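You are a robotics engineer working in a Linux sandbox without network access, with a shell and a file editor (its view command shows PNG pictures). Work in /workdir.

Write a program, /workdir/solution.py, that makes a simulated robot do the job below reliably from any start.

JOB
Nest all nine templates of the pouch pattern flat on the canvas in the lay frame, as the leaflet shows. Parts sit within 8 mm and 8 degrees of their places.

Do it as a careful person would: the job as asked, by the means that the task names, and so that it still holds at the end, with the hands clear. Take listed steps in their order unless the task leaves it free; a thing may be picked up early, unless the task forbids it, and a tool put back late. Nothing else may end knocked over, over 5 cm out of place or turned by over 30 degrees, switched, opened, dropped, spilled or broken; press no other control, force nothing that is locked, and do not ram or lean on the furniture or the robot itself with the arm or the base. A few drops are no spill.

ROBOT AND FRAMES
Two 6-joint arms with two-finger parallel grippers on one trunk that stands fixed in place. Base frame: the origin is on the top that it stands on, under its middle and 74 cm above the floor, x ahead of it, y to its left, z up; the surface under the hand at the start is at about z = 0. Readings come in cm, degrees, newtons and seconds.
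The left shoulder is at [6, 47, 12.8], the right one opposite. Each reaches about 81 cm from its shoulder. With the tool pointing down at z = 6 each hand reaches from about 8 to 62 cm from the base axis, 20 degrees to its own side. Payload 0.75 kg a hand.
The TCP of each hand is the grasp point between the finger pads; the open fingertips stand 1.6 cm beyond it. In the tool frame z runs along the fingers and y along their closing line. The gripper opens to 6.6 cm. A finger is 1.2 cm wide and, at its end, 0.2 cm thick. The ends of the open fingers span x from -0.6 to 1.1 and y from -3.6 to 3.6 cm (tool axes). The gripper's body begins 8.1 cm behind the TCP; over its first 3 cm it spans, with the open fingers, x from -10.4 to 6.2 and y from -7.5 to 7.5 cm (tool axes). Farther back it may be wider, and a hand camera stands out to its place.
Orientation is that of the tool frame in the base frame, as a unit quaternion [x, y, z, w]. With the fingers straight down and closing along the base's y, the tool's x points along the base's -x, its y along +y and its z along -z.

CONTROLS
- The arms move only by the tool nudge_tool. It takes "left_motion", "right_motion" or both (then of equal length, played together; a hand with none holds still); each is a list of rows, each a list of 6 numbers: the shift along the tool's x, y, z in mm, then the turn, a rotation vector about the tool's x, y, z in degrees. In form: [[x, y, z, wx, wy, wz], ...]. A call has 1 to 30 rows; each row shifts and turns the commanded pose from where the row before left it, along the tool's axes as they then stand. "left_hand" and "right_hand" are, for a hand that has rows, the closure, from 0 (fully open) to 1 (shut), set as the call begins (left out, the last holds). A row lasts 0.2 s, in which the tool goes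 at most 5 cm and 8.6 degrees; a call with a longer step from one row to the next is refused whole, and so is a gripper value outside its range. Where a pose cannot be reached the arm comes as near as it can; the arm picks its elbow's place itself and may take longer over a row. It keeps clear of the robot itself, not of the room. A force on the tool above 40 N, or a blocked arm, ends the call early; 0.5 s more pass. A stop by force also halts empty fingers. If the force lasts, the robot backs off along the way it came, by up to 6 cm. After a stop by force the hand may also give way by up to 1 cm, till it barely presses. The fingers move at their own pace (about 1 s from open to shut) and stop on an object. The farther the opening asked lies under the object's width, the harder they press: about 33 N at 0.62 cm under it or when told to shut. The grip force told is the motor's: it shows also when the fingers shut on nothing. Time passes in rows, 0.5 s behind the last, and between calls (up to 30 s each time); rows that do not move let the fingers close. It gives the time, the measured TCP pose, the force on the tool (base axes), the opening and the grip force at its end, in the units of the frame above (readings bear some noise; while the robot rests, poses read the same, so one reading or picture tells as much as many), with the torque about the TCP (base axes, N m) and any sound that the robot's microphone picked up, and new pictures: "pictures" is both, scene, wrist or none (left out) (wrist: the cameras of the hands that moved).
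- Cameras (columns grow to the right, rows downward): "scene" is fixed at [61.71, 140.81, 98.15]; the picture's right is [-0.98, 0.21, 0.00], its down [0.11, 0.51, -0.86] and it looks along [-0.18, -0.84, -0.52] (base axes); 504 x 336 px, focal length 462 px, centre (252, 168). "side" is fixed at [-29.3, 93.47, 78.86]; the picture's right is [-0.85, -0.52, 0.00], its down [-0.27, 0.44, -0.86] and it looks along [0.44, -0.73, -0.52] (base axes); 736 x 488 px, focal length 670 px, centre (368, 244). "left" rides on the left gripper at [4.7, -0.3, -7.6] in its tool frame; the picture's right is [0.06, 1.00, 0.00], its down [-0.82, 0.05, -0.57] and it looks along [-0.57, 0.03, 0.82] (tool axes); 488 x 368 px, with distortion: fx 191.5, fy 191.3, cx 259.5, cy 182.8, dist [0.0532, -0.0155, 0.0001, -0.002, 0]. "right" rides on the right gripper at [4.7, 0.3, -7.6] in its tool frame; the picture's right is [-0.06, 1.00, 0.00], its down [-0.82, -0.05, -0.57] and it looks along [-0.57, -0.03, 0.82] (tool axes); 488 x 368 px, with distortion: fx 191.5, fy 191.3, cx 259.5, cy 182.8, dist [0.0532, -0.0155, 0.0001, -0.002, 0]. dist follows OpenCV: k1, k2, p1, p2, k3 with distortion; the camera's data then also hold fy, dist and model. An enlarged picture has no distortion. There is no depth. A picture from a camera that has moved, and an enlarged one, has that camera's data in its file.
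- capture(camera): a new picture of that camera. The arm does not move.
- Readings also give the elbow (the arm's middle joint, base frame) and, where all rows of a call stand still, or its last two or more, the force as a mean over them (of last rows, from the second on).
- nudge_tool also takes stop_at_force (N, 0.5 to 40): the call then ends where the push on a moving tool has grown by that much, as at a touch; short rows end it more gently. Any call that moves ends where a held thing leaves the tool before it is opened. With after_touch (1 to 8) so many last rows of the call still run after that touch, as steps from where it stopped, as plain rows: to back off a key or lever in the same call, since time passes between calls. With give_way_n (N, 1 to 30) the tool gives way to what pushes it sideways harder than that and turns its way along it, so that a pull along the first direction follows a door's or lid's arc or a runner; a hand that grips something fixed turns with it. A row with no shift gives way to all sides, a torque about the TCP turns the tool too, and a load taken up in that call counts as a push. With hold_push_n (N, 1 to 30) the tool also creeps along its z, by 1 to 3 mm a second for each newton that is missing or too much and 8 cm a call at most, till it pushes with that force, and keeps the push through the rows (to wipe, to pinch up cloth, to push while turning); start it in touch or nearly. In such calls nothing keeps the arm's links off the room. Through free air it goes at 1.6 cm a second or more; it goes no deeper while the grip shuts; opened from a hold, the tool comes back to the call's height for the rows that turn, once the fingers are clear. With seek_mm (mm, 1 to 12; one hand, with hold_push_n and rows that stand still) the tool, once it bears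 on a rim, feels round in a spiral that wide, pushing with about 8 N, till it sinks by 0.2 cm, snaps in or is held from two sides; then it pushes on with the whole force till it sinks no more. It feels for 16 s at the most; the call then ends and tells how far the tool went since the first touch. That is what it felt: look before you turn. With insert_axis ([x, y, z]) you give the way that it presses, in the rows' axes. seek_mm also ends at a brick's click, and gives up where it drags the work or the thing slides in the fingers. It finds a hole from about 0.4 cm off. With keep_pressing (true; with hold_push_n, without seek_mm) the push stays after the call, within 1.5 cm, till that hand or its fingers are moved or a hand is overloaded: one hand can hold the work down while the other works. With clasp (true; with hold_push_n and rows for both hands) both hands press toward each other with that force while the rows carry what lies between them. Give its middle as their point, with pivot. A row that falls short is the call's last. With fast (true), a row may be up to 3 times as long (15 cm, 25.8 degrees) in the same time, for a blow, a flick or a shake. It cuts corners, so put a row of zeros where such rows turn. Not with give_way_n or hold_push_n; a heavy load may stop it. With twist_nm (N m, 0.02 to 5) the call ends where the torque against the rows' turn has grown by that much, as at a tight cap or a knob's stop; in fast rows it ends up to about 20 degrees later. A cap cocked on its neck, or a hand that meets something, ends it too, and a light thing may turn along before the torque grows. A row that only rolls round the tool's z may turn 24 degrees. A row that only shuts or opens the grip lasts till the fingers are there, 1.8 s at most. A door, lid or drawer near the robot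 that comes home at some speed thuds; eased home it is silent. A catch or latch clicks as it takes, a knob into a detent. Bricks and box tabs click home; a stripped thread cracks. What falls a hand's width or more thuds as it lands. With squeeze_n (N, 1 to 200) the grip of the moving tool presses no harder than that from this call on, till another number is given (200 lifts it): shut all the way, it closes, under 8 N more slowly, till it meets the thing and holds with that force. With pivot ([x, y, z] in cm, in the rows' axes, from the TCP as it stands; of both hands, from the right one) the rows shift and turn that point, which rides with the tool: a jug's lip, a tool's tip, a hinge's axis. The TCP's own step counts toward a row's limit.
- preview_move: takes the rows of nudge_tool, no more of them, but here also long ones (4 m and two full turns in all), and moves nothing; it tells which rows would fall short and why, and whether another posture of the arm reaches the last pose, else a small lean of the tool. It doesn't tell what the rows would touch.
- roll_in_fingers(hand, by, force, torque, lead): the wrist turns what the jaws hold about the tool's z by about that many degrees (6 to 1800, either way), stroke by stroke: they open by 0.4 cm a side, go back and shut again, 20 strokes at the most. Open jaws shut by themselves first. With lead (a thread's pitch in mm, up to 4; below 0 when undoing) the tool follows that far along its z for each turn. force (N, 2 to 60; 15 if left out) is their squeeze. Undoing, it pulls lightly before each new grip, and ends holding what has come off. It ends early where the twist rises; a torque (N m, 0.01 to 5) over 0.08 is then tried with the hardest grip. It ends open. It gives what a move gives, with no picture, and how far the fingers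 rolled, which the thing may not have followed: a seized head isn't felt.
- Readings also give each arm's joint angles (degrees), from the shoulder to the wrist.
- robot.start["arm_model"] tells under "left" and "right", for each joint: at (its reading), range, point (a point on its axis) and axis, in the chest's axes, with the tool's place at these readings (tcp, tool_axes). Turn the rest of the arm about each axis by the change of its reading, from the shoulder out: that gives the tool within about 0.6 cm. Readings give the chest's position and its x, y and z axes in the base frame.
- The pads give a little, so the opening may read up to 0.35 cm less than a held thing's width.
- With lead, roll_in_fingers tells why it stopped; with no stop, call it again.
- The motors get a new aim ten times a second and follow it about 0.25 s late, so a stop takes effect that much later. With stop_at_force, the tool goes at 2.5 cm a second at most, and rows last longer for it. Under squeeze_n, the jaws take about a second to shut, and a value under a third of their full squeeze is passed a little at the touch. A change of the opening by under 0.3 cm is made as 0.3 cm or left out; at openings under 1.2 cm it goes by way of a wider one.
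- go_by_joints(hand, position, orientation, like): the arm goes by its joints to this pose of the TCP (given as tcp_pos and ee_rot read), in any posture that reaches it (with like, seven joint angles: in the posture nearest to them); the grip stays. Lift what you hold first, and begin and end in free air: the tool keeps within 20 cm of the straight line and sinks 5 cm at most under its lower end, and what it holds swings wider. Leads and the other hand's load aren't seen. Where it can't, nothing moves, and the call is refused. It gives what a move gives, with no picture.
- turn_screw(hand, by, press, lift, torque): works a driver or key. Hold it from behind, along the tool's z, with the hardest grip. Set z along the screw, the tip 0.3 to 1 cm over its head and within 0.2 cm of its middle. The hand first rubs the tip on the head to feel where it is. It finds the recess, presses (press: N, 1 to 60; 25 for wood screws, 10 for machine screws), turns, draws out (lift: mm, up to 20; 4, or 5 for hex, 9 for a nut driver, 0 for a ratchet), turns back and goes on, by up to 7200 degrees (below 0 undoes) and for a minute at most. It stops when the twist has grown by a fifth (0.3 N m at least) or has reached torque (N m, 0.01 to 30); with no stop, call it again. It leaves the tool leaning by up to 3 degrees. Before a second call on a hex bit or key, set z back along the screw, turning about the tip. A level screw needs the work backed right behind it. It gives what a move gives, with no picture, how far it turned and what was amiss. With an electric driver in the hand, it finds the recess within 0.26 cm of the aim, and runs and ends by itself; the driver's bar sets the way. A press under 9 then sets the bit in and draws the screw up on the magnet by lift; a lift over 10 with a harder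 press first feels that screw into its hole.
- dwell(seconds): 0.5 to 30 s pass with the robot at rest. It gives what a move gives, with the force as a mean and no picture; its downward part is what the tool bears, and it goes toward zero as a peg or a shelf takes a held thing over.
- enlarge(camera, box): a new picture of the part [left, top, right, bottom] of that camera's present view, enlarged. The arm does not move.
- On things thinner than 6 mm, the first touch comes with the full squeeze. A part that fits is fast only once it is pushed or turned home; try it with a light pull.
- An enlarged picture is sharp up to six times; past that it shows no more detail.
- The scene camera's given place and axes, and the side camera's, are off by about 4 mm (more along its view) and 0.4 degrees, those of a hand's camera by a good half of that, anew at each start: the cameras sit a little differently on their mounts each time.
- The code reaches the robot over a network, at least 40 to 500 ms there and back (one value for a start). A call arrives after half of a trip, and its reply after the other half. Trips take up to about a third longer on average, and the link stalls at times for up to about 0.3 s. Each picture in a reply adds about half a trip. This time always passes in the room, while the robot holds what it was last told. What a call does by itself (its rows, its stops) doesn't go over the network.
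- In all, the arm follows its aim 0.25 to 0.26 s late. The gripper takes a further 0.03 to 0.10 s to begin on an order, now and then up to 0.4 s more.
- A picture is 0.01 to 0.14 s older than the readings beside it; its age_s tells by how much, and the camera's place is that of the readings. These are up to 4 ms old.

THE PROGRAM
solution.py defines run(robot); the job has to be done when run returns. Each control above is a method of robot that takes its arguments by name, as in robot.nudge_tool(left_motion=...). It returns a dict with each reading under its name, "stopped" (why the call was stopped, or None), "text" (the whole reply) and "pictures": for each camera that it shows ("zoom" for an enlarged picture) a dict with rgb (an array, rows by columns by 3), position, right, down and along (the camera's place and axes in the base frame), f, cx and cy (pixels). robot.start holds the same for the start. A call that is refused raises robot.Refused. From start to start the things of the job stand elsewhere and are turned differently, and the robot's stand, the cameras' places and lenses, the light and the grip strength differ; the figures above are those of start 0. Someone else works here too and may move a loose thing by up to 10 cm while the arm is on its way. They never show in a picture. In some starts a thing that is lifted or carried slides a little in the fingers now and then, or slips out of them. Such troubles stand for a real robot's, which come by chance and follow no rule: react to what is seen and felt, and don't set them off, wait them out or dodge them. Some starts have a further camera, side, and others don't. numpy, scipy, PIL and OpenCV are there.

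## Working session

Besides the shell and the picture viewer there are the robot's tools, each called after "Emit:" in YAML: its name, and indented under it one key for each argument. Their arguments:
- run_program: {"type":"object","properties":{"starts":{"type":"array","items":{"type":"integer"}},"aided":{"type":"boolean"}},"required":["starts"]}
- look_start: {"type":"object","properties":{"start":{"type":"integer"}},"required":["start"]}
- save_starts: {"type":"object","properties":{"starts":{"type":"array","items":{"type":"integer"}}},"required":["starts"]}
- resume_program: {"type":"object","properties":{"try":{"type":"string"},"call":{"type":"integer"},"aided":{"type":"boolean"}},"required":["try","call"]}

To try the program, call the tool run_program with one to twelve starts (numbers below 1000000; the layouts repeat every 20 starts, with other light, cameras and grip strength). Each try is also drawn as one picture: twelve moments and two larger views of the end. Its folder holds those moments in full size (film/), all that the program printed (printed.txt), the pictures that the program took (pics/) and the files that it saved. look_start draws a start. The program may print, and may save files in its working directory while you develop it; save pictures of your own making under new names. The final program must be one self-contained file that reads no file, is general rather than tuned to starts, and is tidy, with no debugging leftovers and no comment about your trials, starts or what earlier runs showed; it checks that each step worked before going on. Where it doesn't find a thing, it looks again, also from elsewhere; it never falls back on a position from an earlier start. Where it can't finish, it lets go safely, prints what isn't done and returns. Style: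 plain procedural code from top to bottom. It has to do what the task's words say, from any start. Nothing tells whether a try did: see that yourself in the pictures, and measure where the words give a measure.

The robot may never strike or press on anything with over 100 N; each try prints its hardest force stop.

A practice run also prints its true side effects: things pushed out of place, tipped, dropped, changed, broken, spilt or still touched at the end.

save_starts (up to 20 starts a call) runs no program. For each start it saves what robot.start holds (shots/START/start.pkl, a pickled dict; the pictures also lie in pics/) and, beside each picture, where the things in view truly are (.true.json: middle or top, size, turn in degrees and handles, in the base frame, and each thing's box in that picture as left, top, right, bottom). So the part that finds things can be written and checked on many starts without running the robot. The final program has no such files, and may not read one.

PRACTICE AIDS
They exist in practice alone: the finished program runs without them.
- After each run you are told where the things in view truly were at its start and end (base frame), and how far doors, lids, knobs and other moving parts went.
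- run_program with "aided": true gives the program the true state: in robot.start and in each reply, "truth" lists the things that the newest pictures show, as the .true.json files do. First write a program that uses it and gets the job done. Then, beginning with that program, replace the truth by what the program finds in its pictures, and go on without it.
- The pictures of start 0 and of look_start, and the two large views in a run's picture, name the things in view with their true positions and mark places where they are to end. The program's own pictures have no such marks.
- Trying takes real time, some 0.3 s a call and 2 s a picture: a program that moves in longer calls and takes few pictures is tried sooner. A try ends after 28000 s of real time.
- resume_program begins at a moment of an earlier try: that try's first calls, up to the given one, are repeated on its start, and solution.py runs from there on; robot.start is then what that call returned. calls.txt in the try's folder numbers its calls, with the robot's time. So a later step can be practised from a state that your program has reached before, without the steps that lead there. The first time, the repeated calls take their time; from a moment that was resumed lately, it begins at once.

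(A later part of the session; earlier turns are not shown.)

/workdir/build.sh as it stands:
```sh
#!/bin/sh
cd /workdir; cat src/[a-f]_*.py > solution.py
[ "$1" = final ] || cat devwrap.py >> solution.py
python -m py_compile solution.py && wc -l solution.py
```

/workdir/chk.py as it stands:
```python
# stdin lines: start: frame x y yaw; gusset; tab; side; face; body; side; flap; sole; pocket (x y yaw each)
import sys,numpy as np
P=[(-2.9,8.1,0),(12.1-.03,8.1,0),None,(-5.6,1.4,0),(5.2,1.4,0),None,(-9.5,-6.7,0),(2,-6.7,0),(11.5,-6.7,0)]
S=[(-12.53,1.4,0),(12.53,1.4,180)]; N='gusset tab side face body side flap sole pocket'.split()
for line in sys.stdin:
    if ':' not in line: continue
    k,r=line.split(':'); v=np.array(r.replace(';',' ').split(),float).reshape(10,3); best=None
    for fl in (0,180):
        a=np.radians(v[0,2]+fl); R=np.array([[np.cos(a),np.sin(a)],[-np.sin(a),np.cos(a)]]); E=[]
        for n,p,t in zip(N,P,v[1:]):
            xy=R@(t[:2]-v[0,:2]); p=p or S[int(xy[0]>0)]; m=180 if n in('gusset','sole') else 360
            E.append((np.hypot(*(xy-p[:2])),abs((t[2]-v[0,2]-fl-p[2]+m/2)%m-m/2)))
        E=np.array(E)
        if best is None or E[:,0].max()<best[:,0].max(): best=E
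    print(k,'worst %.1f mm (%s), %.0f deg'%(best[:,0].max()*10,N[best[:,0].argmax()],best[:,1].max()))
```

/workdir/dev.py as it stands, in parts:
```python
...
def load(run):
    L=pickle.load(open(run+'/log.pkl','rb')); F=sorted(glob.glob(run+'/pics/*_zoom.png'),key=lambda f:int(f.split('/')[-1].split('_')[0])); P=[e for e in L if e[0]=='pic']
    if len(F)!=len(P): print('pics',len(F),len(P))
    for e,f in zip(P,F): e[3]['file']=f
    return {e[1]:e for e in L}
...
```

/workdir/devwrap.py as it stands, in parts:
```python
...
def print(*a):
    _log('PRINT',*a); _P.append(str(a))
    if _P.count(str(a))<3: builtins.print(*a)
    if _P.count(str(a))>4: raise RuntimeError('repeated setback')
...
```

```bash
cd /workdir; ./build.sh final; rm -rf src_v9; cp -r src src_v9; cp solution.py final_v9.py; python3 -m py_compile solution.py && echo compiles; python3 -m pyflakes solution.py 2>&1 | head; grep -nE 'open\(|pickle|truth|_log|trace|SQUEEZE' solution.py; diff final_v8.py final_v9.py
```

```text
1507 solution.py
compiles
python3.13: No module named pyflakes
728:SQUEEZE = 15
773:    grip = {} if closure is None else {hand + "_hand": closure, "squeeze_n": SQUEEZE}
179a180,183
> class Damage(Exception):
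>     """Something has broken, so the job cannot be finished."""
> 
> 
723a728
> SQUEEZE = 15
760c765
<     """Command a hand through poses. If it is stopped, it rises clear."""
---
>     """Command a hand through poses and give the last reply. If it is stopped, it rises clear."""
768c773
<     grip = {} if closure is None else {hand + "_hand": closure}
---
>     grip = {} if closure is None else {hand + "_hand": closure, "squeeze_n": SQUEEZE}
776a782
>     return reply
814c820
<     send(robot, hand, [arm_pose(hand, angles - sag(hand, angles) + extra_lead[hand].mean(0))] * 6, closure)
---
>     return send(robot, hand, [arm_pose(hand, angles - sag(hand, angles) + extra_lead[hand].mean(0))] * 8, closure)
988c994,996
<     return cost
---
>     # A template can crack when it is squeezed its narrow way.
>     span = abs(GRASPS[:, :3, 1]) @ np.ptp(OUTLINE[kind(name)], axis=0)
>     return cost + 30 * np.maximum(6.1 - span, 0)
1228a1237
> LEAST_ROOM, TIGHT = .05, .17
1269,1270c1278,1279
<     work_fingers(robot, hand, 1)
<     if not 1.35 < opening[hand] < 2:
---
>     cracked = "heard: crack" in work_fingers(robot, hand, 1)["text"]
>     if cracked or not 1.35 < opening[hand] < 2:
1273c1282
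<         raise Setback(f"the fingers missed the knob of the {name}")
---
>         raise Damage(f"the {name} has cracked") if cracked else Setback(f"the fingers missed the knob of the {name}")
1303c1312
<         if room < .05:
---
>         if room < LEAST_ROOM:
1391,1392c1400,1401
<     tight = entry_pose(name, resting_pose(name))[1] < .17
<     if top and (top != name or tight):
---
>     room = entry_pose(name, resting_pose(name))[1]
>     if top and (top != name or room < TIGHT):
1395,1398c1404,1408
<     if tight and taken > .12 and not nearly_home(other):
<         return other, plan_aside(other)
<     if tight and taken > .12 and moves.count(other) < 4:
<         return other, plan(other)
---
>     if room < TIGHT and taken > .12:
>         if nearly_home(other) and moves.count(other) < 4:
>             return other, plan(other)
>         if room < LEAST_ROOM or not nearly_home(other):
>             return other, plan_aside(other)
1480a1491,1493
>         except Damage as damage:
>             print(damage)
>             break
```

Emit:
run_program:
  starts: [5003,5021,5042,5066,5089,5111,5132,5157,5178,5199]

```text
start 5003: the program ran to its end; ended at 719 s after 327 calls; force stops 0; side effects: none; picture: runs/029_start5003/film.png
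truly, at the start (base frame, cm): lay frame middle [28.2, 9.5, 1.0], turned 165.0 degrees; gusset template middle [33.8, 50.0, 2.1], turned -6.0 degrees; tab template middle [28.3, -36.7, 2.1], turned 4.0 degrees; side template middle [41.9, -36.6, 2.1], turned -86.0 degrees; face panel template middle [42.3, 38.1, 2.1], turned 84.0 degrees; body panel template middle [48.8, -25.5, 2.1], turned -86.0 degrees; side template middle [27.3, -25.8, 2.1], turned 4.0 degrees; flap template middle [31.4, 39.2, 2.1], turned 84.0 degrees; sole panel template middle [37.7, -26.0, 2.1], turned -86.0 degrees; pocket template middle [21.3, 37.2, 2.1], turned -55.0 degrees; pouch leaflet middle [61.4, 10.7, 13.3], turned -89.0 degrees; pouch fittings board middle [39.4, -29.6, 0.6], turned -86.0 degrees; pouch parts board middle [33.0, 42.6, 0.6], turned -96.0 degrees
truly, at the end (base frame, cm): lay frame middle [28.2, 9.5, 1.0], turned 165.0 degrees; gusset template middle [29.0, 0.7, 2.6], turned -15.0 degrees; tab template middle [14.3, 4.7, 2.6], turned 165.0 degrees; side template middle [15.7, 11.2, 2.6], turned -15.0 degrees; face panel template middle [33.5, 6.3, 2.6], turned 165.0 degrees; body panel template middle [22.9, 9.3, 2.6], turned 165.0 degrees; side template middle [40.0, 4.6, 2.6], turned 165.0 degrees; flap template middle [39.1, 13.4, 2.6], turned 165.0 degrees; sole panel template middle [28.0, 16.6, 2.6], turned -15.0 degrees; pocket template middle [18.7, 18.9, 2.6], turned 165.0 degrees; pouch parts board middle [33.0, 42.6, 0.6], turned -96.0 degrees; pouch fittings board middle [39.4, -29.6, 0.6], turned -86.0 degrees
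All nine templates lie in their places.

start 5021: the program ran to its end; ended at 642 s after 302 calls; force stops 0; side effects: none; picture: runs/029_start5021/film.png
truly, at the start (base frame, cm): lay frame middle [28.2, 4.4, 1.0], turned -169.0 degrees; gusset template middle [33.5, 50.2, 2.1], turned -8.0 degrees; tab template middle [24.7, -34.8, 2.1], turned 1.0 degrees; side template middle [38.3, -35.4, 2.1], turned -89.0 degrees; face panel template middle [41.6, 38.0, 2.1], turned 82.0 degrees; body panel template middle [45.8, -24.6, 2.1], turned -89.0 degrees; side template middle [24.9, -26.3, 2.1], turned 171.0 degrees; flap template middle [30.8, 39.5, 2.1], turned 82.0 degrees; sole panel template middle [34.7, -24.6, 2.1], turned -89.0 degrees; pocket template middle [20.7, 44.1, 2.1], turned -25.0 degrees; pouch fittings board middle [36.2, -28.4, 0.6], turned -89.0 degrees; pouch leaflet middle [62.2, 7.1, 13.3], turned -91.0 degrees; pouch parts board middle [32.5, 42.8, 0.6], turned -98.0 degrees
truly, at the end (base frame, cm): lay frame middle [28.2, 4.4, 1.0], turned -169.0 degrees; gusset template middle [32.8, -3.1, 2.6], turned 11.0 degrees; tab template middle [18.0, -6.1, 2.6], turned -169.0 degrees; side template middle [41.0, 5.3, 2.6], turned -168.0 degrees; face panel template middle [34.3, 4.0, 2.6], turned -169.0 degrees; body panel template middle [23.5, 1.8, 2.6], turned -169.0 degrees; side template middle [16.2, 0.3, 2.6], turned 12.0 degrees; flap template middle [36.1, 12.9, 2.6], turned -169.0 degrees; sole panel template middle [24.8, 10.5, 2.6], turned 11.0 degrees; pocket template middle [15.5, 8.6, 2.6], turned -169.0 degrees; pouch parts board middle [32.4, 42.8, 0.6], turned -98.0 degrees; pouch fittings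 board middle [36.2, -28.4, 0.6], turned -89.0 degrees
All nine templates lie in their places.

start 5042: the program ran to its end; ended at 780 s after 334 calls; force stops 0; side effects: none; picture: runs/029_start5042/film.png
truly, at the start (base frame, cm): lay frame middle [38.0, 7.7, 1.0], turned -91.0 degrees; gusset template middle [39.3, 49.9, 2.1], turned 1.0 degrees; tab template middle [23.7, -32.4, 2.1], turned -145.0 degrees; side template middle [35.3, -32.1, 2.1], turned -85.0 degrees; face panel template middle [49.1, 39.1, 2.1], turned 91.0 degrees; body panel template middle [42.1, -21.0, 2.1], turned -85.0 degrees; side template middle [21.4, -21.4, 2.1], turned 1.0 degrees; flap template middle [38.2, 38.9, 2.1], turned 91.0 degrees; sole panel template middle [31.0, -21.5, 2.1], turned -85.0 degrees; pocket template middle [27.9, 41.8, 2.1], turned 174.0 degrees; pouch fittings board middle [32.7, -25.2, 0.6], turned -85.0 degrees; pouch leaflet middle [61.3, 4.3, 13.3], turned -90.0 degrees; pouch parts board middle [39.4, 42.4, 0.6], turned -89.0 degrees
truly, at the end (base frame, cm): lay frame middle [38.0, 7.7, 1.0], turned -91.0 degrees; gusset template middle [46.3, 10.6, 2.6], turned -91.0 degrees; tab template middle [45.9, -4.5, 2.6], turned -91.0 degrees; side template middle [39.9, 20.4, 2.6], turned -91.0 degrees; face panel template middle [39.8, 13.5, 2.6], turned -91.0 degrees; body panel template middle [39.5, 2.6, 2.6], turned -91.0 degrees; side template middle [39.3, -4.9, 2.6], turned 89.0 degrees; flap template middle [31.5, 17.2, 2.6], turned -91.0 degrees; sole panel template middle [31.3, 5.8, 2.6], turned 89.0 degrees; pocket template middle [31.1, -3.8, 2.6], turned -91.0 degrees; pouch parts board middle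 [39.4, 42.4, 0.6], turned -89.0 degrees; pouch fittings board middle [32.7, -25.2, 0.6], turned -85.0 degrees
All nine templates lie in their places.

start 5066: the program ran to its end; ended at 642 s after 352 calls; force stops 0; side effects: none; picture: runs/029_start5066/film.png
truly, at the start (base frame, cm): lay frame middle [35.2, 7.3, 1.0], turned -89.0 degrees; gusset template middle [33.5, 47.0, 2.1], turned -2.0 degrees; tab template middle [17.1, -29.9, 2.1], turned 33.0 degrees; side template middle [27.6, -32.8, 2.1], turned -103.0 degrees; face panel template middle [42.9, 35.7, 2.1], turned 88.0 degrees; body panel template middle [37.5, -24.3, 2.1], turned -103.0 degrees; side template middle [16.9, -18.2, 2.1], turned -13.0 degrees; flap template middle [32.0, 36.0, 2.1], turned 88.0 degrees; sole panel template middle [26.8, -21.4, 2.1], turned -103.0 degrees; pocket template middle [23.1, 34.8, 2.1], turned 12.0 degrees; pouch fittings board middle [27.3, -25.5, 0.6], turned -103.0 degrees; pouch leaflet middle [61.5, 3.2, 13.3], turned -91.0 degrees; pouch parts board middle [33.3, 39.5, 0.6], turned -92.0 degrees
truly, at the end (base frame, cm): lay frame middle [35.2, 7.3, 1.0], turned -89.0 degrees; gusset template middle [43.4, 10.5, 2.6], turned 91.0 degrees; tab template middle [43.7, -4.5, 2.6], turned -89.0 degrees; side template middle [36.5, 20.1, 2.6], turned -89.0 degrees; face panel template middle [36.7, 13.1, 2.6], turned -89.0 degrees; body panel template middle [36.9, 2.1, 2.6], turned -89.0 degrees; side template middle [37.1, -5.2, 2.6], turned 91.0 degrees; flap template middle [28.5, 16.7, 2.6], turned -89.0 degrees; sole panel template middle [28.5, 5.0, 2.6], turned 91.0 degrees; pocket template middle [28.9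, -4.4, 2.6], turned -89.0 degrees; pouch parts board middle [33.3, 39.5, 0.6], turned -92.0 degrees; pouch fittings board middle [27.3, -25.5, 0.6], turned -103.0 degrees
All nine templates lie in their places.

start 5089: the program ran to its end; ended at 681 s after 353 calls; force stops 0; side effects: none; picture: runs/029_start5089/film.png
truly, at the start (base frame, cm): lay frame middle [38.3, 1.2, 1.0], turned 89.0 degrees; gusset template middle [34.5, 39.2, 2.1], turned 3.0 degrees; tab template middle [26.3, -34.3, 2.1], turned -13.0 degrees; side template middle [37.7, -37.7, 2.1], turned -99.0 degrees; face panel template middle [44.8, 28.8, 2.1], turned 93.0 degrees; body panel template middle [47.0, -28.5, 2.1], turned -99.0 degrees; side template middle [25.9, -23.9, 2.1], turned -9.0 degrees; flap template middle [33.9, 28.1, 2.1], turned 93.0 degrees; sole panel template middle [36.1, -26.4, 2.1], turned -99.0 degrees; pocket template middle [24.1, 27.6, 2.1], turned 3.0 degrees; pouch fittings board middle [36.8, -30.4, 0.6], turned -99.0 degrees; pouch parts board middle [34.9, 31.7, 0.6], turned -87.0 degrees; pouch leaflet middle [64.3, 15.4, 13.3], turned -90.0 degrees
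truly, at the end (base frame, cm): lay frame middle [38.3, 1.2, 1.0], turned 89.0 degrees; gusset template middle [46.6, 4.2, 2.6], turned 89.0 degrees; tab template middle [46.4, -11.1, 2.6], turned -91.0 degrees; side template middle [40.0, 13.8, 2.6], turned -91.0 degrees; face panel template middle [40.1, 6.9, 2.6], turned -91.0 degrees; body panel template middle [39.9, -4.0, 2.6], turned -90.0 degrees; side template middle [39.8, -11.5, 2.6], turned 89.0 degrees; flap template middle [31.8, 10.7, 2.6], turned -91.0 degrees; sole panel template middle [31.7, -0.9, 2.6], turned -90.0 degrees; pocket template middle [31.5, -10.4, 2.6], turned -91.0 degrees; pouch parts board middle [34.9, 31.7, 0.6], turned -87.0 degrees; pouch fittings board middle [36.8, -30.4, 0.6], turned -99.0 degrees; pouch leaflet middle [64.3, 15.4, 13.3], turned -90.0 degrees
the gusset is not where it was
All nine templates lie in their places.

start 5111: the program ran to its end; ended at 718 s after 340 calls; force stops 0; side effects: none; picture: runs/029_start5111/film.png
truly, at the start (base frame, cm): lay frame middle [28.0, 3.9, 1.0], turned -14.0 degrees; gusset template middle [34.2, 48.5, 2.1], turned 2.0 degrees; tab template middle [39.7, -35.5, 2.1], turned -57.0 degrees; side template middle [29.3, -34.0, 2.1], turned -97.0 degrees; face panel template middle [44.2, 37.8, 2.1], turned 92.0 degrees; body panel template middle [38.3, -24.5, 2.1], turned -97.0 degrees; side template middle [17.0, -28.0, 2.1], turned 177.0 degrees; flap template middle [33.3, 37.5, 2.1], turned 92.0 degrees; sole panel template middle [27.3, -22.7, 2.1], turned -97.0 degrees; pocket template middle [23.5, 37.2, 2.1], turned 2.0 degrees; pouch leaflet middle [58.5, 3.5, 13.3], turned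 -91.0 degrees; pouch fittings board middle [28.2, -26.7, 0.6], turned -97.0 degrees; pouch parts board middle [34.4, 41.0, 0.6], turned -88.0 degrees
truly, at the end (base frame, cm): lay frame middle [28.0, 3.9, 1.0], turned -14.0 degrees; gusset template middle [28.9, -4.9, 2.6], turned -14.0 degrees; tab template middle [14.2, -1.2, 2.6], turned 166.0 degrees; side template middle [15.4, 5.4, 2.6], turned -14.0 degrees; face panel template middle [33.1, 1.0, 2.6], turned 166.0 degrees; body panel template middle [22.5, 3.6, 2.6], turned 166.0 degrees; side template middle [39.8, -0.7, 2.6], turned 166.0 degrees; flap template middle [38.8, 8.2, 2.6], turned 166.0 degrees; sole panel template middle [27.3, 10.9, 2.6], turned 166.0 degrees; pocket template middle [18.2, 13.1, 2.6], turned 166.0 degrees; pouch parts board middle [34.4, 41.0, 0.6], turned -88.0 degrees; pouch fittings board middle [28.2, -26.7, 0.6], turned -97.0 degrees
All nine templates lie in their places.

start 5132: the program ran to its end; ended at 795 s after 413 calls; force stops 0; side effects: none; picture: runs/029_start5132/film.png
truly, at the start (base frame, cm): lay frame middle [29.2, 7.0, 1.0], turned 111.0 degrees; gusset template middle [33.6, 50.3, 2.1], turned -9.0 degrees; tab template middle [21.0, -36.2, 2.1], turned -179.0 degrees; side template middle [33.5, -35.9, 2.1], turned -86.0 degrees; face panel template middle [41.4, 37.9, 2.1], turned 81.0 degrees; body panel template middle [40.4, -24.7, 2.1], turned -86.0 degrees; side template middle [18.9, -25.1, 2.1], turned 4.0 degrees; flap template middle [30.7, 39.6, 2.1], turned 81.0 degrees; sole panel template middle [29.3, -25.3, 2.1], turned -86.0 degrees; pocket template middle [20.5, 43.9, 2.1], turned -90.0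 degrees; pouch fittings board middle [31.0, -29.0, 0.6], turned -86.0 degrees; pouch leaflet middle [61.1, 3.6, 13.3], turned -88.0 degrees; pouch parts board middle [32.4, 42.9, 0.6], turned -99.0 degrees
truly, at the end (base frame, cm): lay frame middle [29.2, 6.9, 1.0], turned 111.0 degrees; gusset template middle [35.7, 12.7, 2.6], turned 111.0 degrees; tab template middle [41.3, -1.3, 2.6], turned -69.0 degrees; side template middle [26.1, 19.3, 2.6], turned -69.0 degrees; face panel template middle [28.4, 13.0, 2.6], turned -69.0 degrees; body panel template middle [32.7, 2.6, 2.6], turned -69.0 degrees; side template middle [35.2, -4.3, 2.6], turned 112.0 degrees; flap template middle [19.6, 13.3, 2.6], turned -69.0 degrees; sole panel template middle [23.7, 2.5, 2.6], turned 111.0 degrees; pocket template middle [27.2, -6.4, 2.6], turned -69.0 degrees; pouch parts board middle [32.4, 42.8, 0.6], turned -99.0 degrees; pouch fittings board middle [31.0, -29.0, 0.6], turned -86.0 degrees
the side 2 is not where it was
All nine templates lie in their places.

start 5157: the program ran to its end; ended at 804 s after 359 calls; force stops 0; side effects: none; picture: runs/029_start5157/film.png
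truly, at the start (base frame, cm): lay frame middle [37.7, 7.2, 1.0], turned -87.0 degrees; gusset template middle [37.7, 50.7, 2.1], turned -8.0 degrees; tab template middle [17.0, -33.9, 2.1], turned 170.0 degrees; side template middle [31.5, -35.4, 2.1], turned -100.0 degrees; face panel template middle [42.1, 39.3, 2.1], turned 78.0 degrees; body panel template middle [40.9, -26.3, 2.1], turned -100.0 degrees; side template middle [19.9, -21.5, 2.1], turned -10.0 degrees; flap template middle [31.4, 41.6, 2.1], turned 78.0 degrees; sole panel template middle [30.0, -24.1, 2.1], turned -100.0 degrees; pocket template middle [21.1, 46.0, 2.1], turned -85.0 degrees; pouch fittings board middle [30.7, -28.1, 0.6], turned -100.0 degrees; pouch leaflet middle [61.8, 6.3, 13.3], turned -90.0 degrees; pouch parts board middle [33.3, 44.7, 0.6], turned -102.0 degrees
truly, at the end (base frame, cm): lay frame middle [37.7, 7.2, 1.0], turned -87.0 degrees; gusset template middle [45.8, 10.7, 2.6], turned 93.0 degrees; tab template middle [46.6, -4.5, 2.6], turned -87.0 degrees; side template middle [38.6, 19.8, 2.6], turned -87.0 degrees; face panel template middle [39.0, 13.1, 2.6], turned -87.0 degrees; body panel template middle [39.6, 2.2, 2.6], turned -87.0 degrees; side template middle [40.0, -5.3, 2.6], turned 93.0 degrees; flap template middle [30.6, 16.3, 2.6], turned -87.0 degrees; sole panel template middle [31.2, 4.7, 2.6], turned 93.0 degrees; pocket template middle [31.7, -4.7, 2.6], turned -87.0 degrees; pouch parts board middle [33.3, 44.7, 0.6], turned -102.0 degrees; pouch fittings board middle [30.7, -28.1, 0.6], turned -100.0 degrees
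All nine templates lie in their places.

start 5178: the program ran to its end; ended at 759 s after 388 calls; force stops 0; side effects: none; picture: runs/029_start5178/film.png
truly, at the start (base frame, cm): lay frame middle [33.8, 3.6, 1.0], turned -147.0 degrees; gusset template middle [35.0, 44.5, 2.1], turned -5.0 degrees; tab template middle [28.0, -39.3, 2.1], turned -60.0 degrees; side template middle [40.3, -38.4, 2.1], turned -81.0 degrees; face panel template middle [43.7, 32.7, 2.1], turned 85.0 degrees; body panel template middle [46.3, -26.7, 2.1], turned -81.0 degrees; side template middle [24.9, -28.8, 2.1], turned 9.0 degrees; flap template middle [32.9, 33.7, 2.1], turned 85.0 degrees; sole panel template middle [35.3, -28.1, 2.1], turned -81.0 degrees; pocket template middle [23.1, 31.4, 2.1], turned -33.0 degrees; pouch fittings board middle [37.2, -31.7, 0.6], turned -81.0 degrees; pouch parts board middle [34.4, 37.1, 0.6], turned -95.0 degrees; pouch leaflet middle [67.8, 3.5, 13.3], turned -90.0 degrees
truly, at the end (base frame, cm): lay frame middle [33.8, 3.6, 1.0], turned -147.0 degrees; gusset template middle [40.8, -1.8, 2.6], turned -147.0 degrees; tab template middle [28.2, -9.9, 2.6], turned -147.0 degrees; side template middle [45.3, 9.2, 2.6], turned -147.0 degrees; face panel template middle [39.6, 5.4, 2.6], turned -147.0 degrees; body panel template middle [30.3, -0.6, 2.6], turned -147.0 degrees; side template middle [24.1, -4.7, 2.6], turned 33.0 degrees; flap template middle [38.1, 14.4, 2.6], turned -147.0 degrees; sole panel template middle [28.3, 8.0, 2.6], turned -147.0 degrees; pocket template middle [20.5, 2.8, 2.6], turned -147.0 degrees; pouch parts board middle [34.4, 37.1, 0.6], turned -95.0 degrees; pouch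 fittings board middle [37.2, -31.7, 0.6], turned -81.0 degrees
the right hand was stopped: stopped in row 21 (right hand): the held thing left the tool; the commanded pose is now the measured one
All nine templates lie in their places.

start 5199: the program ran to its end; ended at 661 s after 344 calls; force stops 0; side effects: none; picture: runs/029_start5199/film.png
truly, at the start (base frame, cm): lay frame middle [26.2, 8.5, 1.0], turned 10.0 degrees; gusset template middle [34.5, 48.3, 2.1], turned -4.0 degrees; tab template middle [19.7, -33.4, 2.1], turned -106.0 degrees; side template middle [29.7, -36.3, 2.1], turned -99.0 degrees; face panel template middle [43.5, 36.8, 2.1], turned 86.0 degrees; body panel template middle [39.0, -27.2, 2.1], turned -99.0 degrees; side template middle [18.0, -22.4, 2.1], turned -9.0 degrees; flap template middle [32.6, 37.4, 2.1], turned 86.0 degrees; sole panel template middle [28.1, -25.0, 2.1], turned -99.0 degrees; pocket template middle [22.8, 38.0, 2.1], turned -4.0 degrees; pouch fittings board middle [28.9, -29.0, 0.6], turned -99.0 degrees; pouch leaflet middle [60.8, 4.7, 13.3], turned -92.0 degrees; pouch parts board middle [34.0, 40.8, 0.6], turned -94.0 degrees
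truly, at the end (base frame, cm): lay frame middle [26.2, 8.5, 1.0], turned 10.0 degrees; gusset template middle [30.5, 0.9, 2.6], turned -170.0 degrees; tab template middle [15.8, -1.7, 2.6], turned -170.0 degrees; side template middle [39.0, 9.1, 2.6], turned -170.0 degrees; face panel template middle [32.2, 8.0, 2.6], turned -170.0 degrees; body panel template middle [21.5, 5.9, 2.6], turned -170.0 degrees; side template middle [14.1, 4.8, 2.6], turned 10.0 degrees; flap template middle [34.4, 16.8, 2.6], turned -170.0 degrees; sole panel template middle [23.0, 14.8, 2.6], turned 10.0 degrees; pocket template middle [13.6, 13.0, 2.6], turned -170.0 degrees; pouch parts board middle [34.0, 40.9, 0.6], turned -94.0 degrees; pouch fittings board middle [28.9, -29.0, 0.6], turned -99.0 degrees
All nine templates lie in their places.
```

```bash
cd /workdir; python3 chk.py <<'E'
5003: 28.2 9.5 165;29.0 0.7 -15;14.3 4.7 165;15.7 11.2 -15;33.5 6.3 165;22.9 9.3 165;40.0 4.6 165;39.1 13.4 165;28.0 16.6 -15;18.7 18.9 165
5021: 28.2 4.4 -169;32.8 -3.1 11;18.0 -6.1 -169;41.0 5.3 -168;34.3 4.0 -169;23.5 1.8 -169;16.2 0.3 12;36.1 12.9 -169;24.8 10.5 11;15.5 8.6 -169
5042: 38.0 7.7 -91;46.3 10.6 -91;45.9 -4.5 -91;39.9 20.4 -91;39.8 13.5 -91;39.5 2.6 -91;39.3 -4.9 89;31.5 17.2 -91;31.3 5.8 89;31.1 -3.8 -91
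5066: 35.2 7.3 -89;43.4 10.5 91;43.7 -4.5 -89;36.5 20.1 -89;36.7 13.1 -89;36.9 2.1 -89;37.1 -5.2 91;28.5 16.7 -89;28.5 5.0 91;28.9 -4.4 -89
5089: 38.3 1.2 89;46.6 4.2 89;46.4 -11.1 -91;40.0 13.8 -91;40.1 6.9 -91;39.9 -4.0 -90;39.8 -11.5 89;31.8 10.7 -91;31.7 -0.9 -90;31.5 -10.4 -91
5111: 28.0 3.9 -14;28.9 -4.9 -14;14.2 -1.2 166;15.4 5.4 -14;33.1 1.0 166;22.5 3.6 166;39.8 -0.7 166;38.8 8.2 166;27.3 10.9 166;18.2 13.1 166
5132: 29.2 6.9 111;35.7 12.7 111;41.3 -1.3 -69;26.1 19.3 -69;28.4 13.0 -69;32.7 2.6 -69;35.2 -4.3 112;19.6 13.3 -69;23.7 2.5 111;27.2 -6.4 -69
5157: 37.7 7.2 -87;45.8 10.7 93;46.6 -4.5 -87;38.6 19.8 -87;39.0 13.1 -87;39.6 2.2 -87;40.0 -5.3 93;30.6 16.3 -87;31.2 4.7 93;31.7 -4.7 -87
5178: 33.8 3.6 -147;40.8 -1.8 -147;28.2 -9.9 -147;45.3 9.2 -147;39.6 5.4 -147;30.3 -0.6 -147;24.1 -4.7 33;38.1 14.4 -147;28.3 8.0 -147;20.5 2.8 -147
5199: 26.2 8.5 10;30.5 0.9 -170;15.8 -1.7 -170;39.0 9.1 -170;32.2 8.0 -170;21.5 5.9 -170;14.1 4.8 10;34.4 16.8 -170;23.0 14.8 10;13.6 13.0 -170
E
cat > t65.py <<'E'
import glob,json,numpy as np,cv2,sys
def sheet(items,f='tmp/m.png'):
    rows=[]
    for run,a,b in items:
        run='runs/'+run; en=[(int(c[0]),float(c[1])) for c in map(str.split,open(run+'/calls.txt')) if c[3]=='enlarge']
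        F=sorted(glob.glob(run+'/pics/*_zoom.png'),key=lambda f:int(f.split('/')[-1].split('_')[0]))
        for (n,t),p in list(zip(en,F))[a:b]:
            im=cv2.resize(cv2.imread(p),(244,184),interpolation=cv2.INTER_AREA); cv2.putText(im,f'{run[-4:]} {n}',(3,14),0,.5,(0,255,255),1); rows.append(im)
    while len(rows)%6: rows.append(rows[0]*0)
    cv2.imwrite(f,np.vstack([np.hstack(rows[r:r+6]) for r in range(0,len(rows),6)]))
def listing(run):
    run='runs/'+run; F=sorted(glob.glob(run+'/pics/*_zoom.png'),key=lambda f:int(f.split('/')[-1].split('_')[0])); o=[]
    for i,p in enumerate(F):
        j=json.load(open(p[:-3]+'json'))
        if j['f']<300: o.append(f"{i}:({j['position'][0]:.0f},{j['position'][1]:.0f},{j['position'][2]:.0f})")
    print(run,' '.join(o))
if __name__=='__main__':
    for r in sys.argv[1:]: listing(r)
E
python3 t65.py 029_start5089 029_start5132
```

```text
5003 worst 4.7 mm (face), 0 deg
5021 worst 3.5 mm (face), 1 deg
5042 worst 3.8 mm (face), 0 deg
5066 worst 2.8 mm (side), 0 deg
5089 worst 3.5 mm (side), 1 deg
5111 worst 3.8 mm (sole), 0 deg
5132 worst 3.8 mm (face), 1 deg
5157 worst 3.0 mm (face), 0 deg
5178 worst 3.5 mm (face), 0 deg
5199 worst 3.6 mm (body), 0 deg
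runs/029_start5089 4:(34,14,31) 7:(35,41,20) 9:(35,46,31) 10:(32,36,20) 13:(48,3,18) 20:(45,17,22) 21:(28,-32,19) 24:(49,-13,18) 33:(44,-20,22) 34:(40,-33,19) 37:(28,-1,18) 44:(36,-11,23) 45:(28,2,19) 48:(43,18,17) 55:(40,22,23) 56:(41,28,19) 59:(44,6,17) 66:(40,16,23) 67:(22,-26,19) 70:(42,-14,18) 79:(39,-20,22) 80:(47,-25,20) 83:(38,-1,18) 90:(39,-13,23) 91:(25,28,20) 94:(32,-10,19) 101:(29,5,22) 102:(36,-22,19) 105:(31,4,18) 112:(33,-11,23) 113:(34,24,19) 116:(32,15,17) 123:(30,19,23) 124:(43,17,23)
runs/029_start5132 4:(34,15,30) 7:(32,47,19) 10:(38,13,19) 17:(33,19,23) 18:(20,-38,20) 21:(42,-2,19) 28:(39,-13,22) 29:(29,-36,19) 32:(26,-4,17) 39:(28,-9,23) 40:(27,5,20) 44:(27,23,17) 51:(29,28,22) 52:(37,37,19) 55:(32,14,18) 64:(27,23,23) 65:(15,-28,19) 67:(21,-35,30) 68:(25,-33,19) 71:(33,0,18) 78:(34,-13,22) 79:(41,-22,19) 83:(30,5,18) 90:(29,-7,23) 91:(18,43,20) 94:(26,-8,19) 107:(27,-6,19) 122:(22,4,23) 123:(30,-30,19) 126:(21,7,17) 133:(25,-7,23) 134:(31,35,19) 137:(17,16,18) 144:(18,23,23) 145:(35,24,24)
```

Emit:
run_program:
  starts: [6000,6024,6045,6067,6088,6110,6133,6154,6175,6196]

```text
start 6000: the program ran to its end; ended at 664 s after 315 calls; force stops 0; side effects: none; picture: runs/030_start6000/film.png
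truly, at the start (base frame, cm): lay frame middle [33.5, -0.1, 1.0], turned -8.0 degrees; gusset template middle [35.1, 37.3, 2.1], turned -3.0 degrees; tab template middle [24.8, -35.9, 2.1], turned -1.0 degrees; side template middle [38.4, -37.1, 2.1], turned -91.0 degrees; face panel template middle [44.3, 25.8, 2.1], turned 87.0 degrees; body panel template middle [46.3, -26.7, 2.1], turned -91.0 degrees; side template middle [24.8, -25.0, 2.1], turned -1.0 degrees; flap template middle [33.4, 26.4, 2.1], turned 87.0 degrees; sole panel template middle [35.2, -26.1, 2.1], turned -91.0 degrees; pocket template middle [22.5, 30.1, 2.1], turned -60.0 degrees; pouch fittings board middle [36.5, -30.0, 0.6], turned -91.0 degrees; pouch parts board middle [34.8, 29.8, 0.6], turned -93.0 degrees; pouch leaflet middle [66.0, 7.8, 13.3], turned -93.0 degrees
truly, at the end (base frame, cm): lay frame middle [33.5, -0.1, 1.0], turned -8.0 degrees; gusset template middle [35.3, -8.7, 2.6], turned 172.0 degrees; tab template middle [20.3, -6.6, 2.6], turned 172.0 degrees; side template middle [20.8, 0.1, 2.6], turned -8.0 degrees; face panel template middle [39.0, -2.6, 2.6], turned 172.0 degrees; body panel template middle [28.1, -1.1, 2.6], turned 172.0 degrees; side template middle [45.8, -3.5, 2.6], turned 172.0 degrees; flap template middle [43.8, 5.2, 2.6], turned 172.0 degrees; sole panel template middle [32.3, 6.8, 2.6], turned -8.0 degrees; pocket template middle [22.9, 8.1, 2.6], turned 172.0 degrees; pouch parts board middle [34.8, 29.8, 0.6], turned -93.0 degrees; pouch fittings board middle [36.5, -30.0, 0.6], turned -91.0 degrees
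the gusset is not where it was
All nine templates lie in their places.

start 6024: the program ran to its end; ended at 781 s after 385 calls; force stops 0; side effects: none; picture: runs/030_start6024/film.png
truly, at the start (base frame, cm): lay frame middle [32.9, -1.0, 1.0], turned 175.0 degrees; gusset template middle [36.4, 44.6, 2.1], turned -7.0 degrees; tab template middle [23.3, -39.7, 2.1], turned 1.0 degrees; side template middle [36.9, -40.4, 2.1], turned -89.0 degrees; face panel template middle [44.7, 32.5, 2.1], turned 83.0 degrees; body panel template middle [44.4, -29.6, 2.1], turned -89.0 degrees; side template middle [22.9, -28.8, 2.1], turned 1.0 degrees; flap template middle [33.9, 33.8, 2.1], turned 83.0 degrees; sole panel template middle [33.3, -29.5, 2.1], turned -89.0 degrees; pocket template middle [24.1, 35.0, 2.1], turned -7.0 degrees; pouch fittings board middle [34.7, -33.3, 0.6], turned -89.0 degrees; pouch parts board middle [35.5, 37.1, 0.6], turned -97.0 degrees
truly, at the end (base frame, cm): lay frame middle [32.9, -1.0, 1.0], turned 175.0 degrees; gusset template middle [35.2, -9.5, 2.6], turned 175.0 degrees; tab template middle [20.1, -8.2, 2.6], turned 175.0 degrees; side template middle [20.3, -1.5, 2.6], turned -5.0 degrees; face panel template middle [38.6, -3.0, 2.6], turned 175.0 degrees; body panel template middle [27.7, -2.1, 2.6], turned 175.0 degrees; side template middle [45.4, -3.6, 2.6], turned 175.0 degrees; flap template middle [42.9, 5.0, 2.6], turned 175.0 degrees; sole panel template middle [31.3, 5.8, 2.6], turned 175.0 degrees; pocket template middle [21.9, 6.7, 2.6], turned 175.0 degrees; pouch parts board middle [35.5, 37.1, 0.6], turned -97.0 degrees; pouch fittings board middle [34.7, -33.3, 0.6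], turned -89.0 degrees
the frame is not where it was
the body is not where it was
All nine templates lie in their places.

start 6045: the program ran to its end; ended at 669 s after 305 calls; force stops 0; side effects: none; picture: runs/030_start6045/film.png
truly, at the start (base frame, cm): lay frame middle [34.3, 3.1, 1.0], turned 170.0 degrees; gusset template middle [33.2, 41.0, 2.1], turned 12.0 degrees; tab template middle [26.1, -40.3, 2.1], turned 16.0 degrees; side template middle [39.4, -37.4, 2.1], turned -74.0 degrees; face panel template middle [44.9, 32.2, 2.1], turned 102.0 degrees; body panel template middle [43.9, -25.1, 2.1], turned -74.0 degrees; side template middle [22.9, -29.8, 2.1], turned 16.0 degrees; flap template middle [34.2, 30.0, 2.1], turned 102.0 degrees; sole panel template middle [33.2, -27.8, 2.1], turned -74.0 degrees; pocket template middle [24.6, 28.0, 2.1], turned 12.0 degrees; pouch fittings board middle [35.6, -31.1, 0.6], turned -74.0 degrees; pouch parts board middle [34.7, 33.7, 0.6], turned -78.0 degrees; pouch leaflet middle [66.5, -3.6, 13.3], turned -93.0 degrees
truly, at the end (base frame, cm): lay frame middle [34.3, 3.1, 1.0], turned 170.0 degrees; gusset template middle [35.7, -5.5, 2.6], turned 170.0 degrees; tab template middle [20.9, -2.9, 2.6], turned 170.0 degrees; side template middle [21.5, 3.8, 2.6], turned -10.0 degrees; face panel template middle [39.7, 0.5, 2.6], turned 170.0 degrees; body panel template middle [28.9, 2.3, 2.6], turned 170.0 degrees; side template middle [46.4, -0.8, 2.6], turned 170.0 degrees; flap template middle [44.9, 8.0, 2.6], turned 170.0 degrees; sole panel template middle [33.4, 10.1, 2.6], turned -10.0 degrees; pocket template middle [24.1, 11.8, 2.6], turned 170.0 degrees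; pouch parts board middle [34.7, 33.7, 0.6], turned -78.0 degrees; pouch fittings board middle [35.6, -31.1, 0.6], turned -74.0 degrees
All nine templates lie in their places.

start 6067: the program ran to its end; ended at 692 s after 365 calls; force stops 0; side effects: none; picture: runs/030_start6067/film.png
truly, at the start (base frame, cm): lay frame middle [35.0, 7.1, 1.0], turned 86.0 degrees; gusset template middle [37.4, 48.4, 2.1], turned -9.0 degrees; tab template middle [28.8, -37.1, 2.1], turned -170.0 degrees; side template middle [43.6, -35.3, 2.1], turned -89.0 degrees; face panel template middle [45.3, 36.1, 2.1], turned 81.0 degrees; body panel template middle [51.0, -24.6, 2.1], turned -89.0 degrees; side template middle [29.5, -23.8, 2.1], turned 1.0 degrees; flap template middle [34.5, 37.8, 2.1], turned 81.0 degrees; sole panel template middle [39.9, -24.5, 2.1], turned -89.0 degrees; pocket template middle [25.8, 43.0, 2.1], turned 152.0 degrees; pouch fittings board middle [41.4, -28.3, 0.6], turned -89.0 degrees; pouch leaflet middle [67.0, 6.6, 13.3], turned -89.0 degrees; pouch parts board middle [36.2, 41.0, 0.6], turned -99.0 degrees
truly, at the end (base frame, cm): lay frame middle [35.0, 7.1, 1.0], turned 86.0 degrees; gusset template middle [43.5, 9.6, 2.6], turned 86.0 degrees; tab template middle [42.4, -5.6, 2.6], turned -94.0 degrees; side template middle [35.7, -5.6, 2.6], turned 86.0 degrees; face panel template middle [37.1, 12.7, 2.6], turned -94.0 degrees; body panel template middle [36.3, 1.7, 2.6], turned -94.0 degrees; side template middle [37.5, 19.6, 2.6], turned -94.0 degrees; flap template middle [29.0, 16.9, 2.6], turned -94.0 degrees; sole panel template middle [28.2, 5.5, 2.6], turned 86.0 degrees; pocket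 template middle [27.5, -4.1, 2.6], turned -94.0 degrees; pouch parts board middle [36.2, 41.0, 0.6], turned -99.0 degrees; pouch fittings board middle [41.4, -28.3, 0.6], turned -89.0 degrees
All nine templates lie in their places.

start 6088: the program ran to its end; ended at 814 s after 378 calls; force stops 0; side effects: none; picture: runs/030_start6088/film.png
truly, at the start (base frame, cm): lay frame middle [39.7, -5.5, 1.0], turned -86.0 degrees; gusset template middle [32.1, 37.2, 2.1], turned 4.0 degrees; tab template middle [31.0, -45.3, 2.1], turned 109.0 degrees; side template middle [48.1, -46.1, 2.1], turned 77.0 degrees; face panel template middle [42.5, 27.0, 2.1], turned 94.0 degrees; body panel template middle [48.0, -35.3, 2.1], turned -93.0 degrees; side template middle [26.6, -33.0, 2.1], turned -3.0 degrees; flap template middle [31.7, 26.2, 2.1], turned 94.0 degrees; sole panel template middle [36.9, -34.4, 2.1], turned -93.0 degrees; pocket template middle [21.9, 25.5, 2.1], turned 4.0 degrees; pouch parts board middle [32.6, 29.8, 0.6], turned -86.0 degrees; pouch fittings board middle [38.2, -38.3, 0.6], turned -93.0 degrees
truly, at the end (base frame, cm): lay frame middle [39.7, -5.5, 1.0], turned -86.0 degrees; gusset template middle [47.8, -1.9, 2.6], turned 94.0 degrees; tab template middle [48.8, -17.1, 2.6], turned -86.0 degrees; side template middle [40.5, 7.1, 2.6], turned -86.0 degrees; face panel template middle [41.0, 0.3, 2.6], turned -86.0 degrees; body panel template middle [41.7, -10.6, 2.6], turned -86.0 degrees; side template middle [42.1, -18.0, 2.6], turned 94.0 degrees; flap template middle [32.5, 3.5, 2.6], turned -87.0 degrees; sole panel template middle [33.3, -8.1, 2.6], turned 94.0 degrees; pocket template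 middle [33.8, -17.6, 2.6], turned -87.0 degrees; pouch fittings board middle [38.2, -38.3, 0.6], turned -93.0 degrees; pouch parts board middle [32.6, 29.8, 0.6], turned -86.0 degrees
the body is not where it was
All nine templates lie in their places.

start 6110: the program ran to its end; ended at 690 s after 372 calls; force stops 0; side effects: none; picture: runs/030_start6110/film.png
truly, at the start (base frame, cm): lay frame middle [42.3, 1.7, 1.0], turned -95.0 degrees; gusset template middle [36.4, 45.4, 2.1], turned -7.0 degrees; tab template middle [26.6, -38.4, 2.1], turned -138.0 degrees; side template middle [38.7, -37.0, 2.1], turned -86.0 degrees; face panel template middle [44.7, 33.3, 2.1], turned 83.0 degrees; body panel template middle [45.5, -25.8, 2.1], turned -86.0 degrees; side template middle [24.0, -26.2, 2.1], turned 4.0 degrees; flap template middle [33.9, 34.6, 2.1], turned 83.0 degrees; sole panel template middle [34.5, -26.3, 2.1], turned -86.0 degrees; pocket template middle [23.5, 32.3, 2.1], turned 166.0 degrees; pouch fittings board middle [36.2, -30.0, 0.6], turned -86.0 degrees; pouch leaflet middle [67.0, 2.5, 13.3], turned -89.0 degrees; pouch parts board middle [35.5, 37.9, 0.6], turned -97.0 degrees
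truly, at the end (base frame, cm): lay frame middle [42.3, 1.7, 1.0], turned -95.0 degrees; gusset template middle [50.8, 3.9, 2.6], turned -95.0 degrees; tab template middle [49.4, -11.1, 2.6], turned -95.0 degrees; side template middle [44.9, 14.1, 2.6], turned -95.0 degrees; face panel template middle [44.4, 7.4, 2.6], turned -95.0 degrees; body panel template middle [43.4, -3.6, 2.6], turned -95.0 degrees; side template middle [42.8, -11.0, 2.6], turned 85.0 degrees; flap template middle [36.4, 11.6, 2.6], turned -95.0 degrees; sole panel template middle [35.4, 0.1, 2.6], turned 85.0 degrees; pocket template middle [34.7, -9.3, 2.6], turned -95.0 degrees; pouch parts board middle [35.5, 37.9, 0.6], turned -97.0 degrees; pouch fittings board middle [36.2, -30.0, 0.6], turned -86.0 degrees
the left hand was stopped: stopped in row 27 (left hand): the held thing left the tool; the commanded pose is now the measured one
the body is not where it was
All nine templates lie in their places.

start 6133: the program ran to its end; ended at 705 s after 341 calls; force stops 0; side effects: none; picture: runs/030_start6133/film.png
truly, at the start (base frame, cm): lay frame middle [35.5, 1.9, 1.0], turned 38.0 degrees; gusset template middle [34.4, 44.5, 2.1], turned -1.0 degrees; tab template middle [31.6, -39.2, 2.1], turned -7.0 degrees; side template middle [45.0, -41.9, 2.1], turned -97.0 degrees; face panel template middle [43.8, 33.2, 2.1], turned 89.0 degrees; body panel template middle [53.9, -32.4, 2.1], turned -97.0 degrees; side template middle [32.8, -28.4, 2.1], turned -7.0 degrees; flap template middle [32.9, 33.5, 2.1], turned 89.0 degrees; sole panel template middle [43.0, -30.6, 2.1], turned -97.0 degrees; pocket template middle [23.1, 33.7, 2.1], turned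 -1.0 degrees; pouch fittings board middle [43.9, -34.6, 0.6], turned -97.0 degrees; pouch leaflet middle [67.7, 5.1, 13.3], turned -90.0 degrees; pouch parts board middle [34.2, 37.0, 0.6], turned -91.0 degrees
truly, at the end (base frame, cm): lay frame middle [35.5, 1.9, 1.0], turned 38.0 degrees; gusset template middle [43.0, -2.8, 2.6], turned -142.0 degrees; tab template middle [31.1, -12.0, 2.6], turned -142.0 degrees; side template middle [26.6, -7.1, 2.6], turned 38.0 degrees; face panel template middle [41.2, 4.1, 2.6], turned -142.0 degrees; body panel template middle [32.5, -2.7, 2.6], turned -142.0 degrees; side template middle [46.5, 8.5, 2.6], turned -142.0 degrees; flap template middle [38.8, 13.0, 2.6], turned -142.0 degrees; sole panel template middle [29.6, 5.7, 2.6], turned 38.0 degrees; pocket template middle [22.3, 0.0, 2.6], turned -142.0 degrees; pouch parts board middle [34.2, 37.0, 0.6], turned -91.0 degrees; pouch fittings board middle [43.9, -34.6, 0.6], turned -97.0 degrees
the side 2 has moved
All nine templates lie in their places.

start 6154: the program ran to its end; ended at 842 s after 425 calls; force stops 0; side effects: none; picture: runs/030_start6154/film.png
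truly, at the start (base frame, cm): lay frame middle [32.3, -2.3, 1.0], turned -174.0 degrees; gusset template middle [32.7, 38.5, 2.1], turned 15.0 degrees; tab template middle [26.1, -40.2, 2.1], turned 2.0 degrees; side template middle [39.8, -40.6, 2.1], turned -88.0 degrees; face panel template middle [44.9, 30.3, 2.1], turned 105.0 degrees; body panel template middle [47.1, -29.7, 2.1], turned -88.0 degrees; side template middle [25.6, -29.3, 2.1], turned 2.0 degrees; flap template middle [34.3, 27.5, 2.1], turned 105.0 degrees; sole panel template middle [36.0, -29.8, 2.1], turned -88.0 degrees; pocket template middle [24.9, 25.0, 2.1], turned 15.0 degrees; pouch fittings board middle [37.5, -33.5, 0.6], turned -88.0 degrees; pouch parts board middle [34.6, 31.2, 0.6], turned -75.0 degrees; pouch leaflet middle [65.3, -4.2, 13.3], turned -90.0 degrees
truly, at the end (base frame, cm): lay frame middle [32.3, -2.3, 1.0], turned -174.0 degrees; gusset template middle [36.3, -10.1, 2.6], turned -173.0 degrees; tab template middle [21.1, -11.8, 2.6], turned -174.0 degrees; side template middle [19.9, -5.1, 2.6], turned 6.0 degrees; face panel template middle [38.1, -3.2, 2.6], turned -174.0 degrees; body panel template middle [27.3, -4.4, 2.6], turned -174.0 degrees; side template middle [44.9, -2.4, 2.6], turned -173.0 degrees; flap template middle [40.9, 5.4, 2.6], turned -174.0 degrees; sole panel template middle [29.4, 4.0, 2.6], turned -174.0 degrees; pocket template middle [20.1, 3.0, 2.6], turned -173.0 degrees; pouch fittings board middle [37.5, -33.5, 0.6], turned -88.0 degrees; pouch parts board middle [34.6, 31.2, 0.6], turned -75.0 degrees
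the tab has moved
the right hand was stopped: stopped in row 5 (right hand): the held thing left the tool; the commanded pose is now the measured one
the left hand was stopped: stopped in row 6 (left hand): the held thing left the tool; the commanded pose is now the measured one
All nine templates lie in their places.

start 6175: the program ran to its end; ended at 704 s after 351 calls; force stops 0; side effects: none; picture: runs/030_start6175/film.png
truly, at the start (base frame, cm): lay frame middle [35.3, -3.6, 1.0], turned -105.0 degrees; gusset template middle [41.7, 41.4, 2.1], turned 14.0 degrees; tab template middle [26.1, -42.0, 2.1], turned 0.0 degrees; side template middle [39.7, -42.9, 2.1], turned -90.0 degrees; face panel template middle [53.8, 33.0, 2.1], turned 104.0 degrees; body panel template middle [47.4, -32.3, 2.1], turned -90.0 degrees; side template middle [25.9, -31.1, 2.1], turned 0.0 degrees; flap template middle [43.2, 30.4, 2.1], turned 104.0 degrees; sole panel template middle [36.3, -32.0, 2.1], turned -90.0 degrees; pocket template middle [33.6, 28.1, 2.1], turned 14.0 degrees; pouch parts board middle [43.5, 34.1, 0.6], turned -76.0 degrees; pouch fittings board middle [37.7, -35.8, 0.6], turned -90.0 degrees
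truly, at the end (base frame, cm): lay frame middle [35.3, -3.6, 1.0], turned -105.0 degrees; gusset template middle [44.0, -2.9, 2.6], turned -105.0 degrees; tab template middle [40.2, -17.4, 2.6], turned -105.0 degrees; side template middle [33.6, -16.3, 2.6], turned 75.0 degrees; face panel template middle [38.4, 1.5, 2.6], turned -105.0 degrees; body panel template middle [35.5, -9.1, 2.6], turned -105.0 degrees; side template middle [40.2, 8.1, 2.6], turned -105.0 degrees; flap template middle [31.3, 7.3, 2.6], turned -105.0 degrees; sole panel template middle [28.2, -4.0, 2.6], turned 75.0 degrees; pocket template middle [25.8, -13.2, 2.6], turned -105.0 degrees; pouch fittings board middle [37.7, -35.8, 0.6], turned -90.0 degrees; pouch parts board middle [43.5, 34.1, 0.6], turned -76.0 degrees
All nine templates lie in their places.

start 6196: the program ran to its end; ended at 620 s after 315 calls; force stops 0; side effects: none; picture: runs/030_start6196/film.png
truly, at the start (base frame, cm): lay frame middle [28.5, 6.8, 1.0], turned 150.0 degrees; gusset template middle [37.9, 50.7, 2.1], turned 4.0 degrees; tab template middle [20.7, -35.6, 2.1], turned 71.0 degrees; side template middle [35.6, -35.6, 2.1], turned -84.0 degrees; face panel template middle [48.4, 40.5, 2.1], turned 94.0 degrees; body panel template middle [42.1, -24.2, 2.1], turned -84.0 degrees; side template middle [20.6, -25.4, 2.1], turned 6.0 degrees; flap template middle [37.5, 39.7, 2.1], turned 94.0 degrees; sole panel template middle [31.0, -25.1, 2.1], turned -84.0 degrees; pocket template middle [26.5, 36.8, 2.1], turned -48.0 degrees; pouch fittings board middle [32.8, -28.8, 0.6], turned -84.0 degrees; pouch leaflet middle [60.6, 8.4, 13.3], turned -90.0 degrees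; pouch parts board middle [38.4, 43.3, 0.6], turned -86.0 degrees
truly, at the end (base frame, cm): lay frame middle [28.5, 6.8, 1.0], turned 150.0 degrees; gusset template middle [27.0, -1.8, 2.6], turned -31.0 degrees; tab template middle [13.9, 5.9, 2.6], turned 149.0 degrees; side template middle [38.6, -1.0, 2.6], turned 150.0 degrees; face panel template middle [32.8, 2.5, 2.6], turned 149.0 degrees; body panel template middle [23.2, 8.1, 2.6], turned 150.0 degrees; side template middle [16.9, 11.9, 2.6], turned -30.0 degrees; flap template middle [40.0, 7.7, 2.6], turned 149.0 degrees; sole panel template middle [30.1, 13.7, 2.6], turned -30.0 degrees; pocket template middle [21.9, 18.4, 2.6], turned 149.0 degrees; pouch parts board middle [38.4, 43.3, 0.6], turned -86.0 degrees; pouch fittings board middle [32.8, -28.8, 0.6], turned -84.0 degrees
the side 2 is not where it was
All nine templates lie in their places.
```

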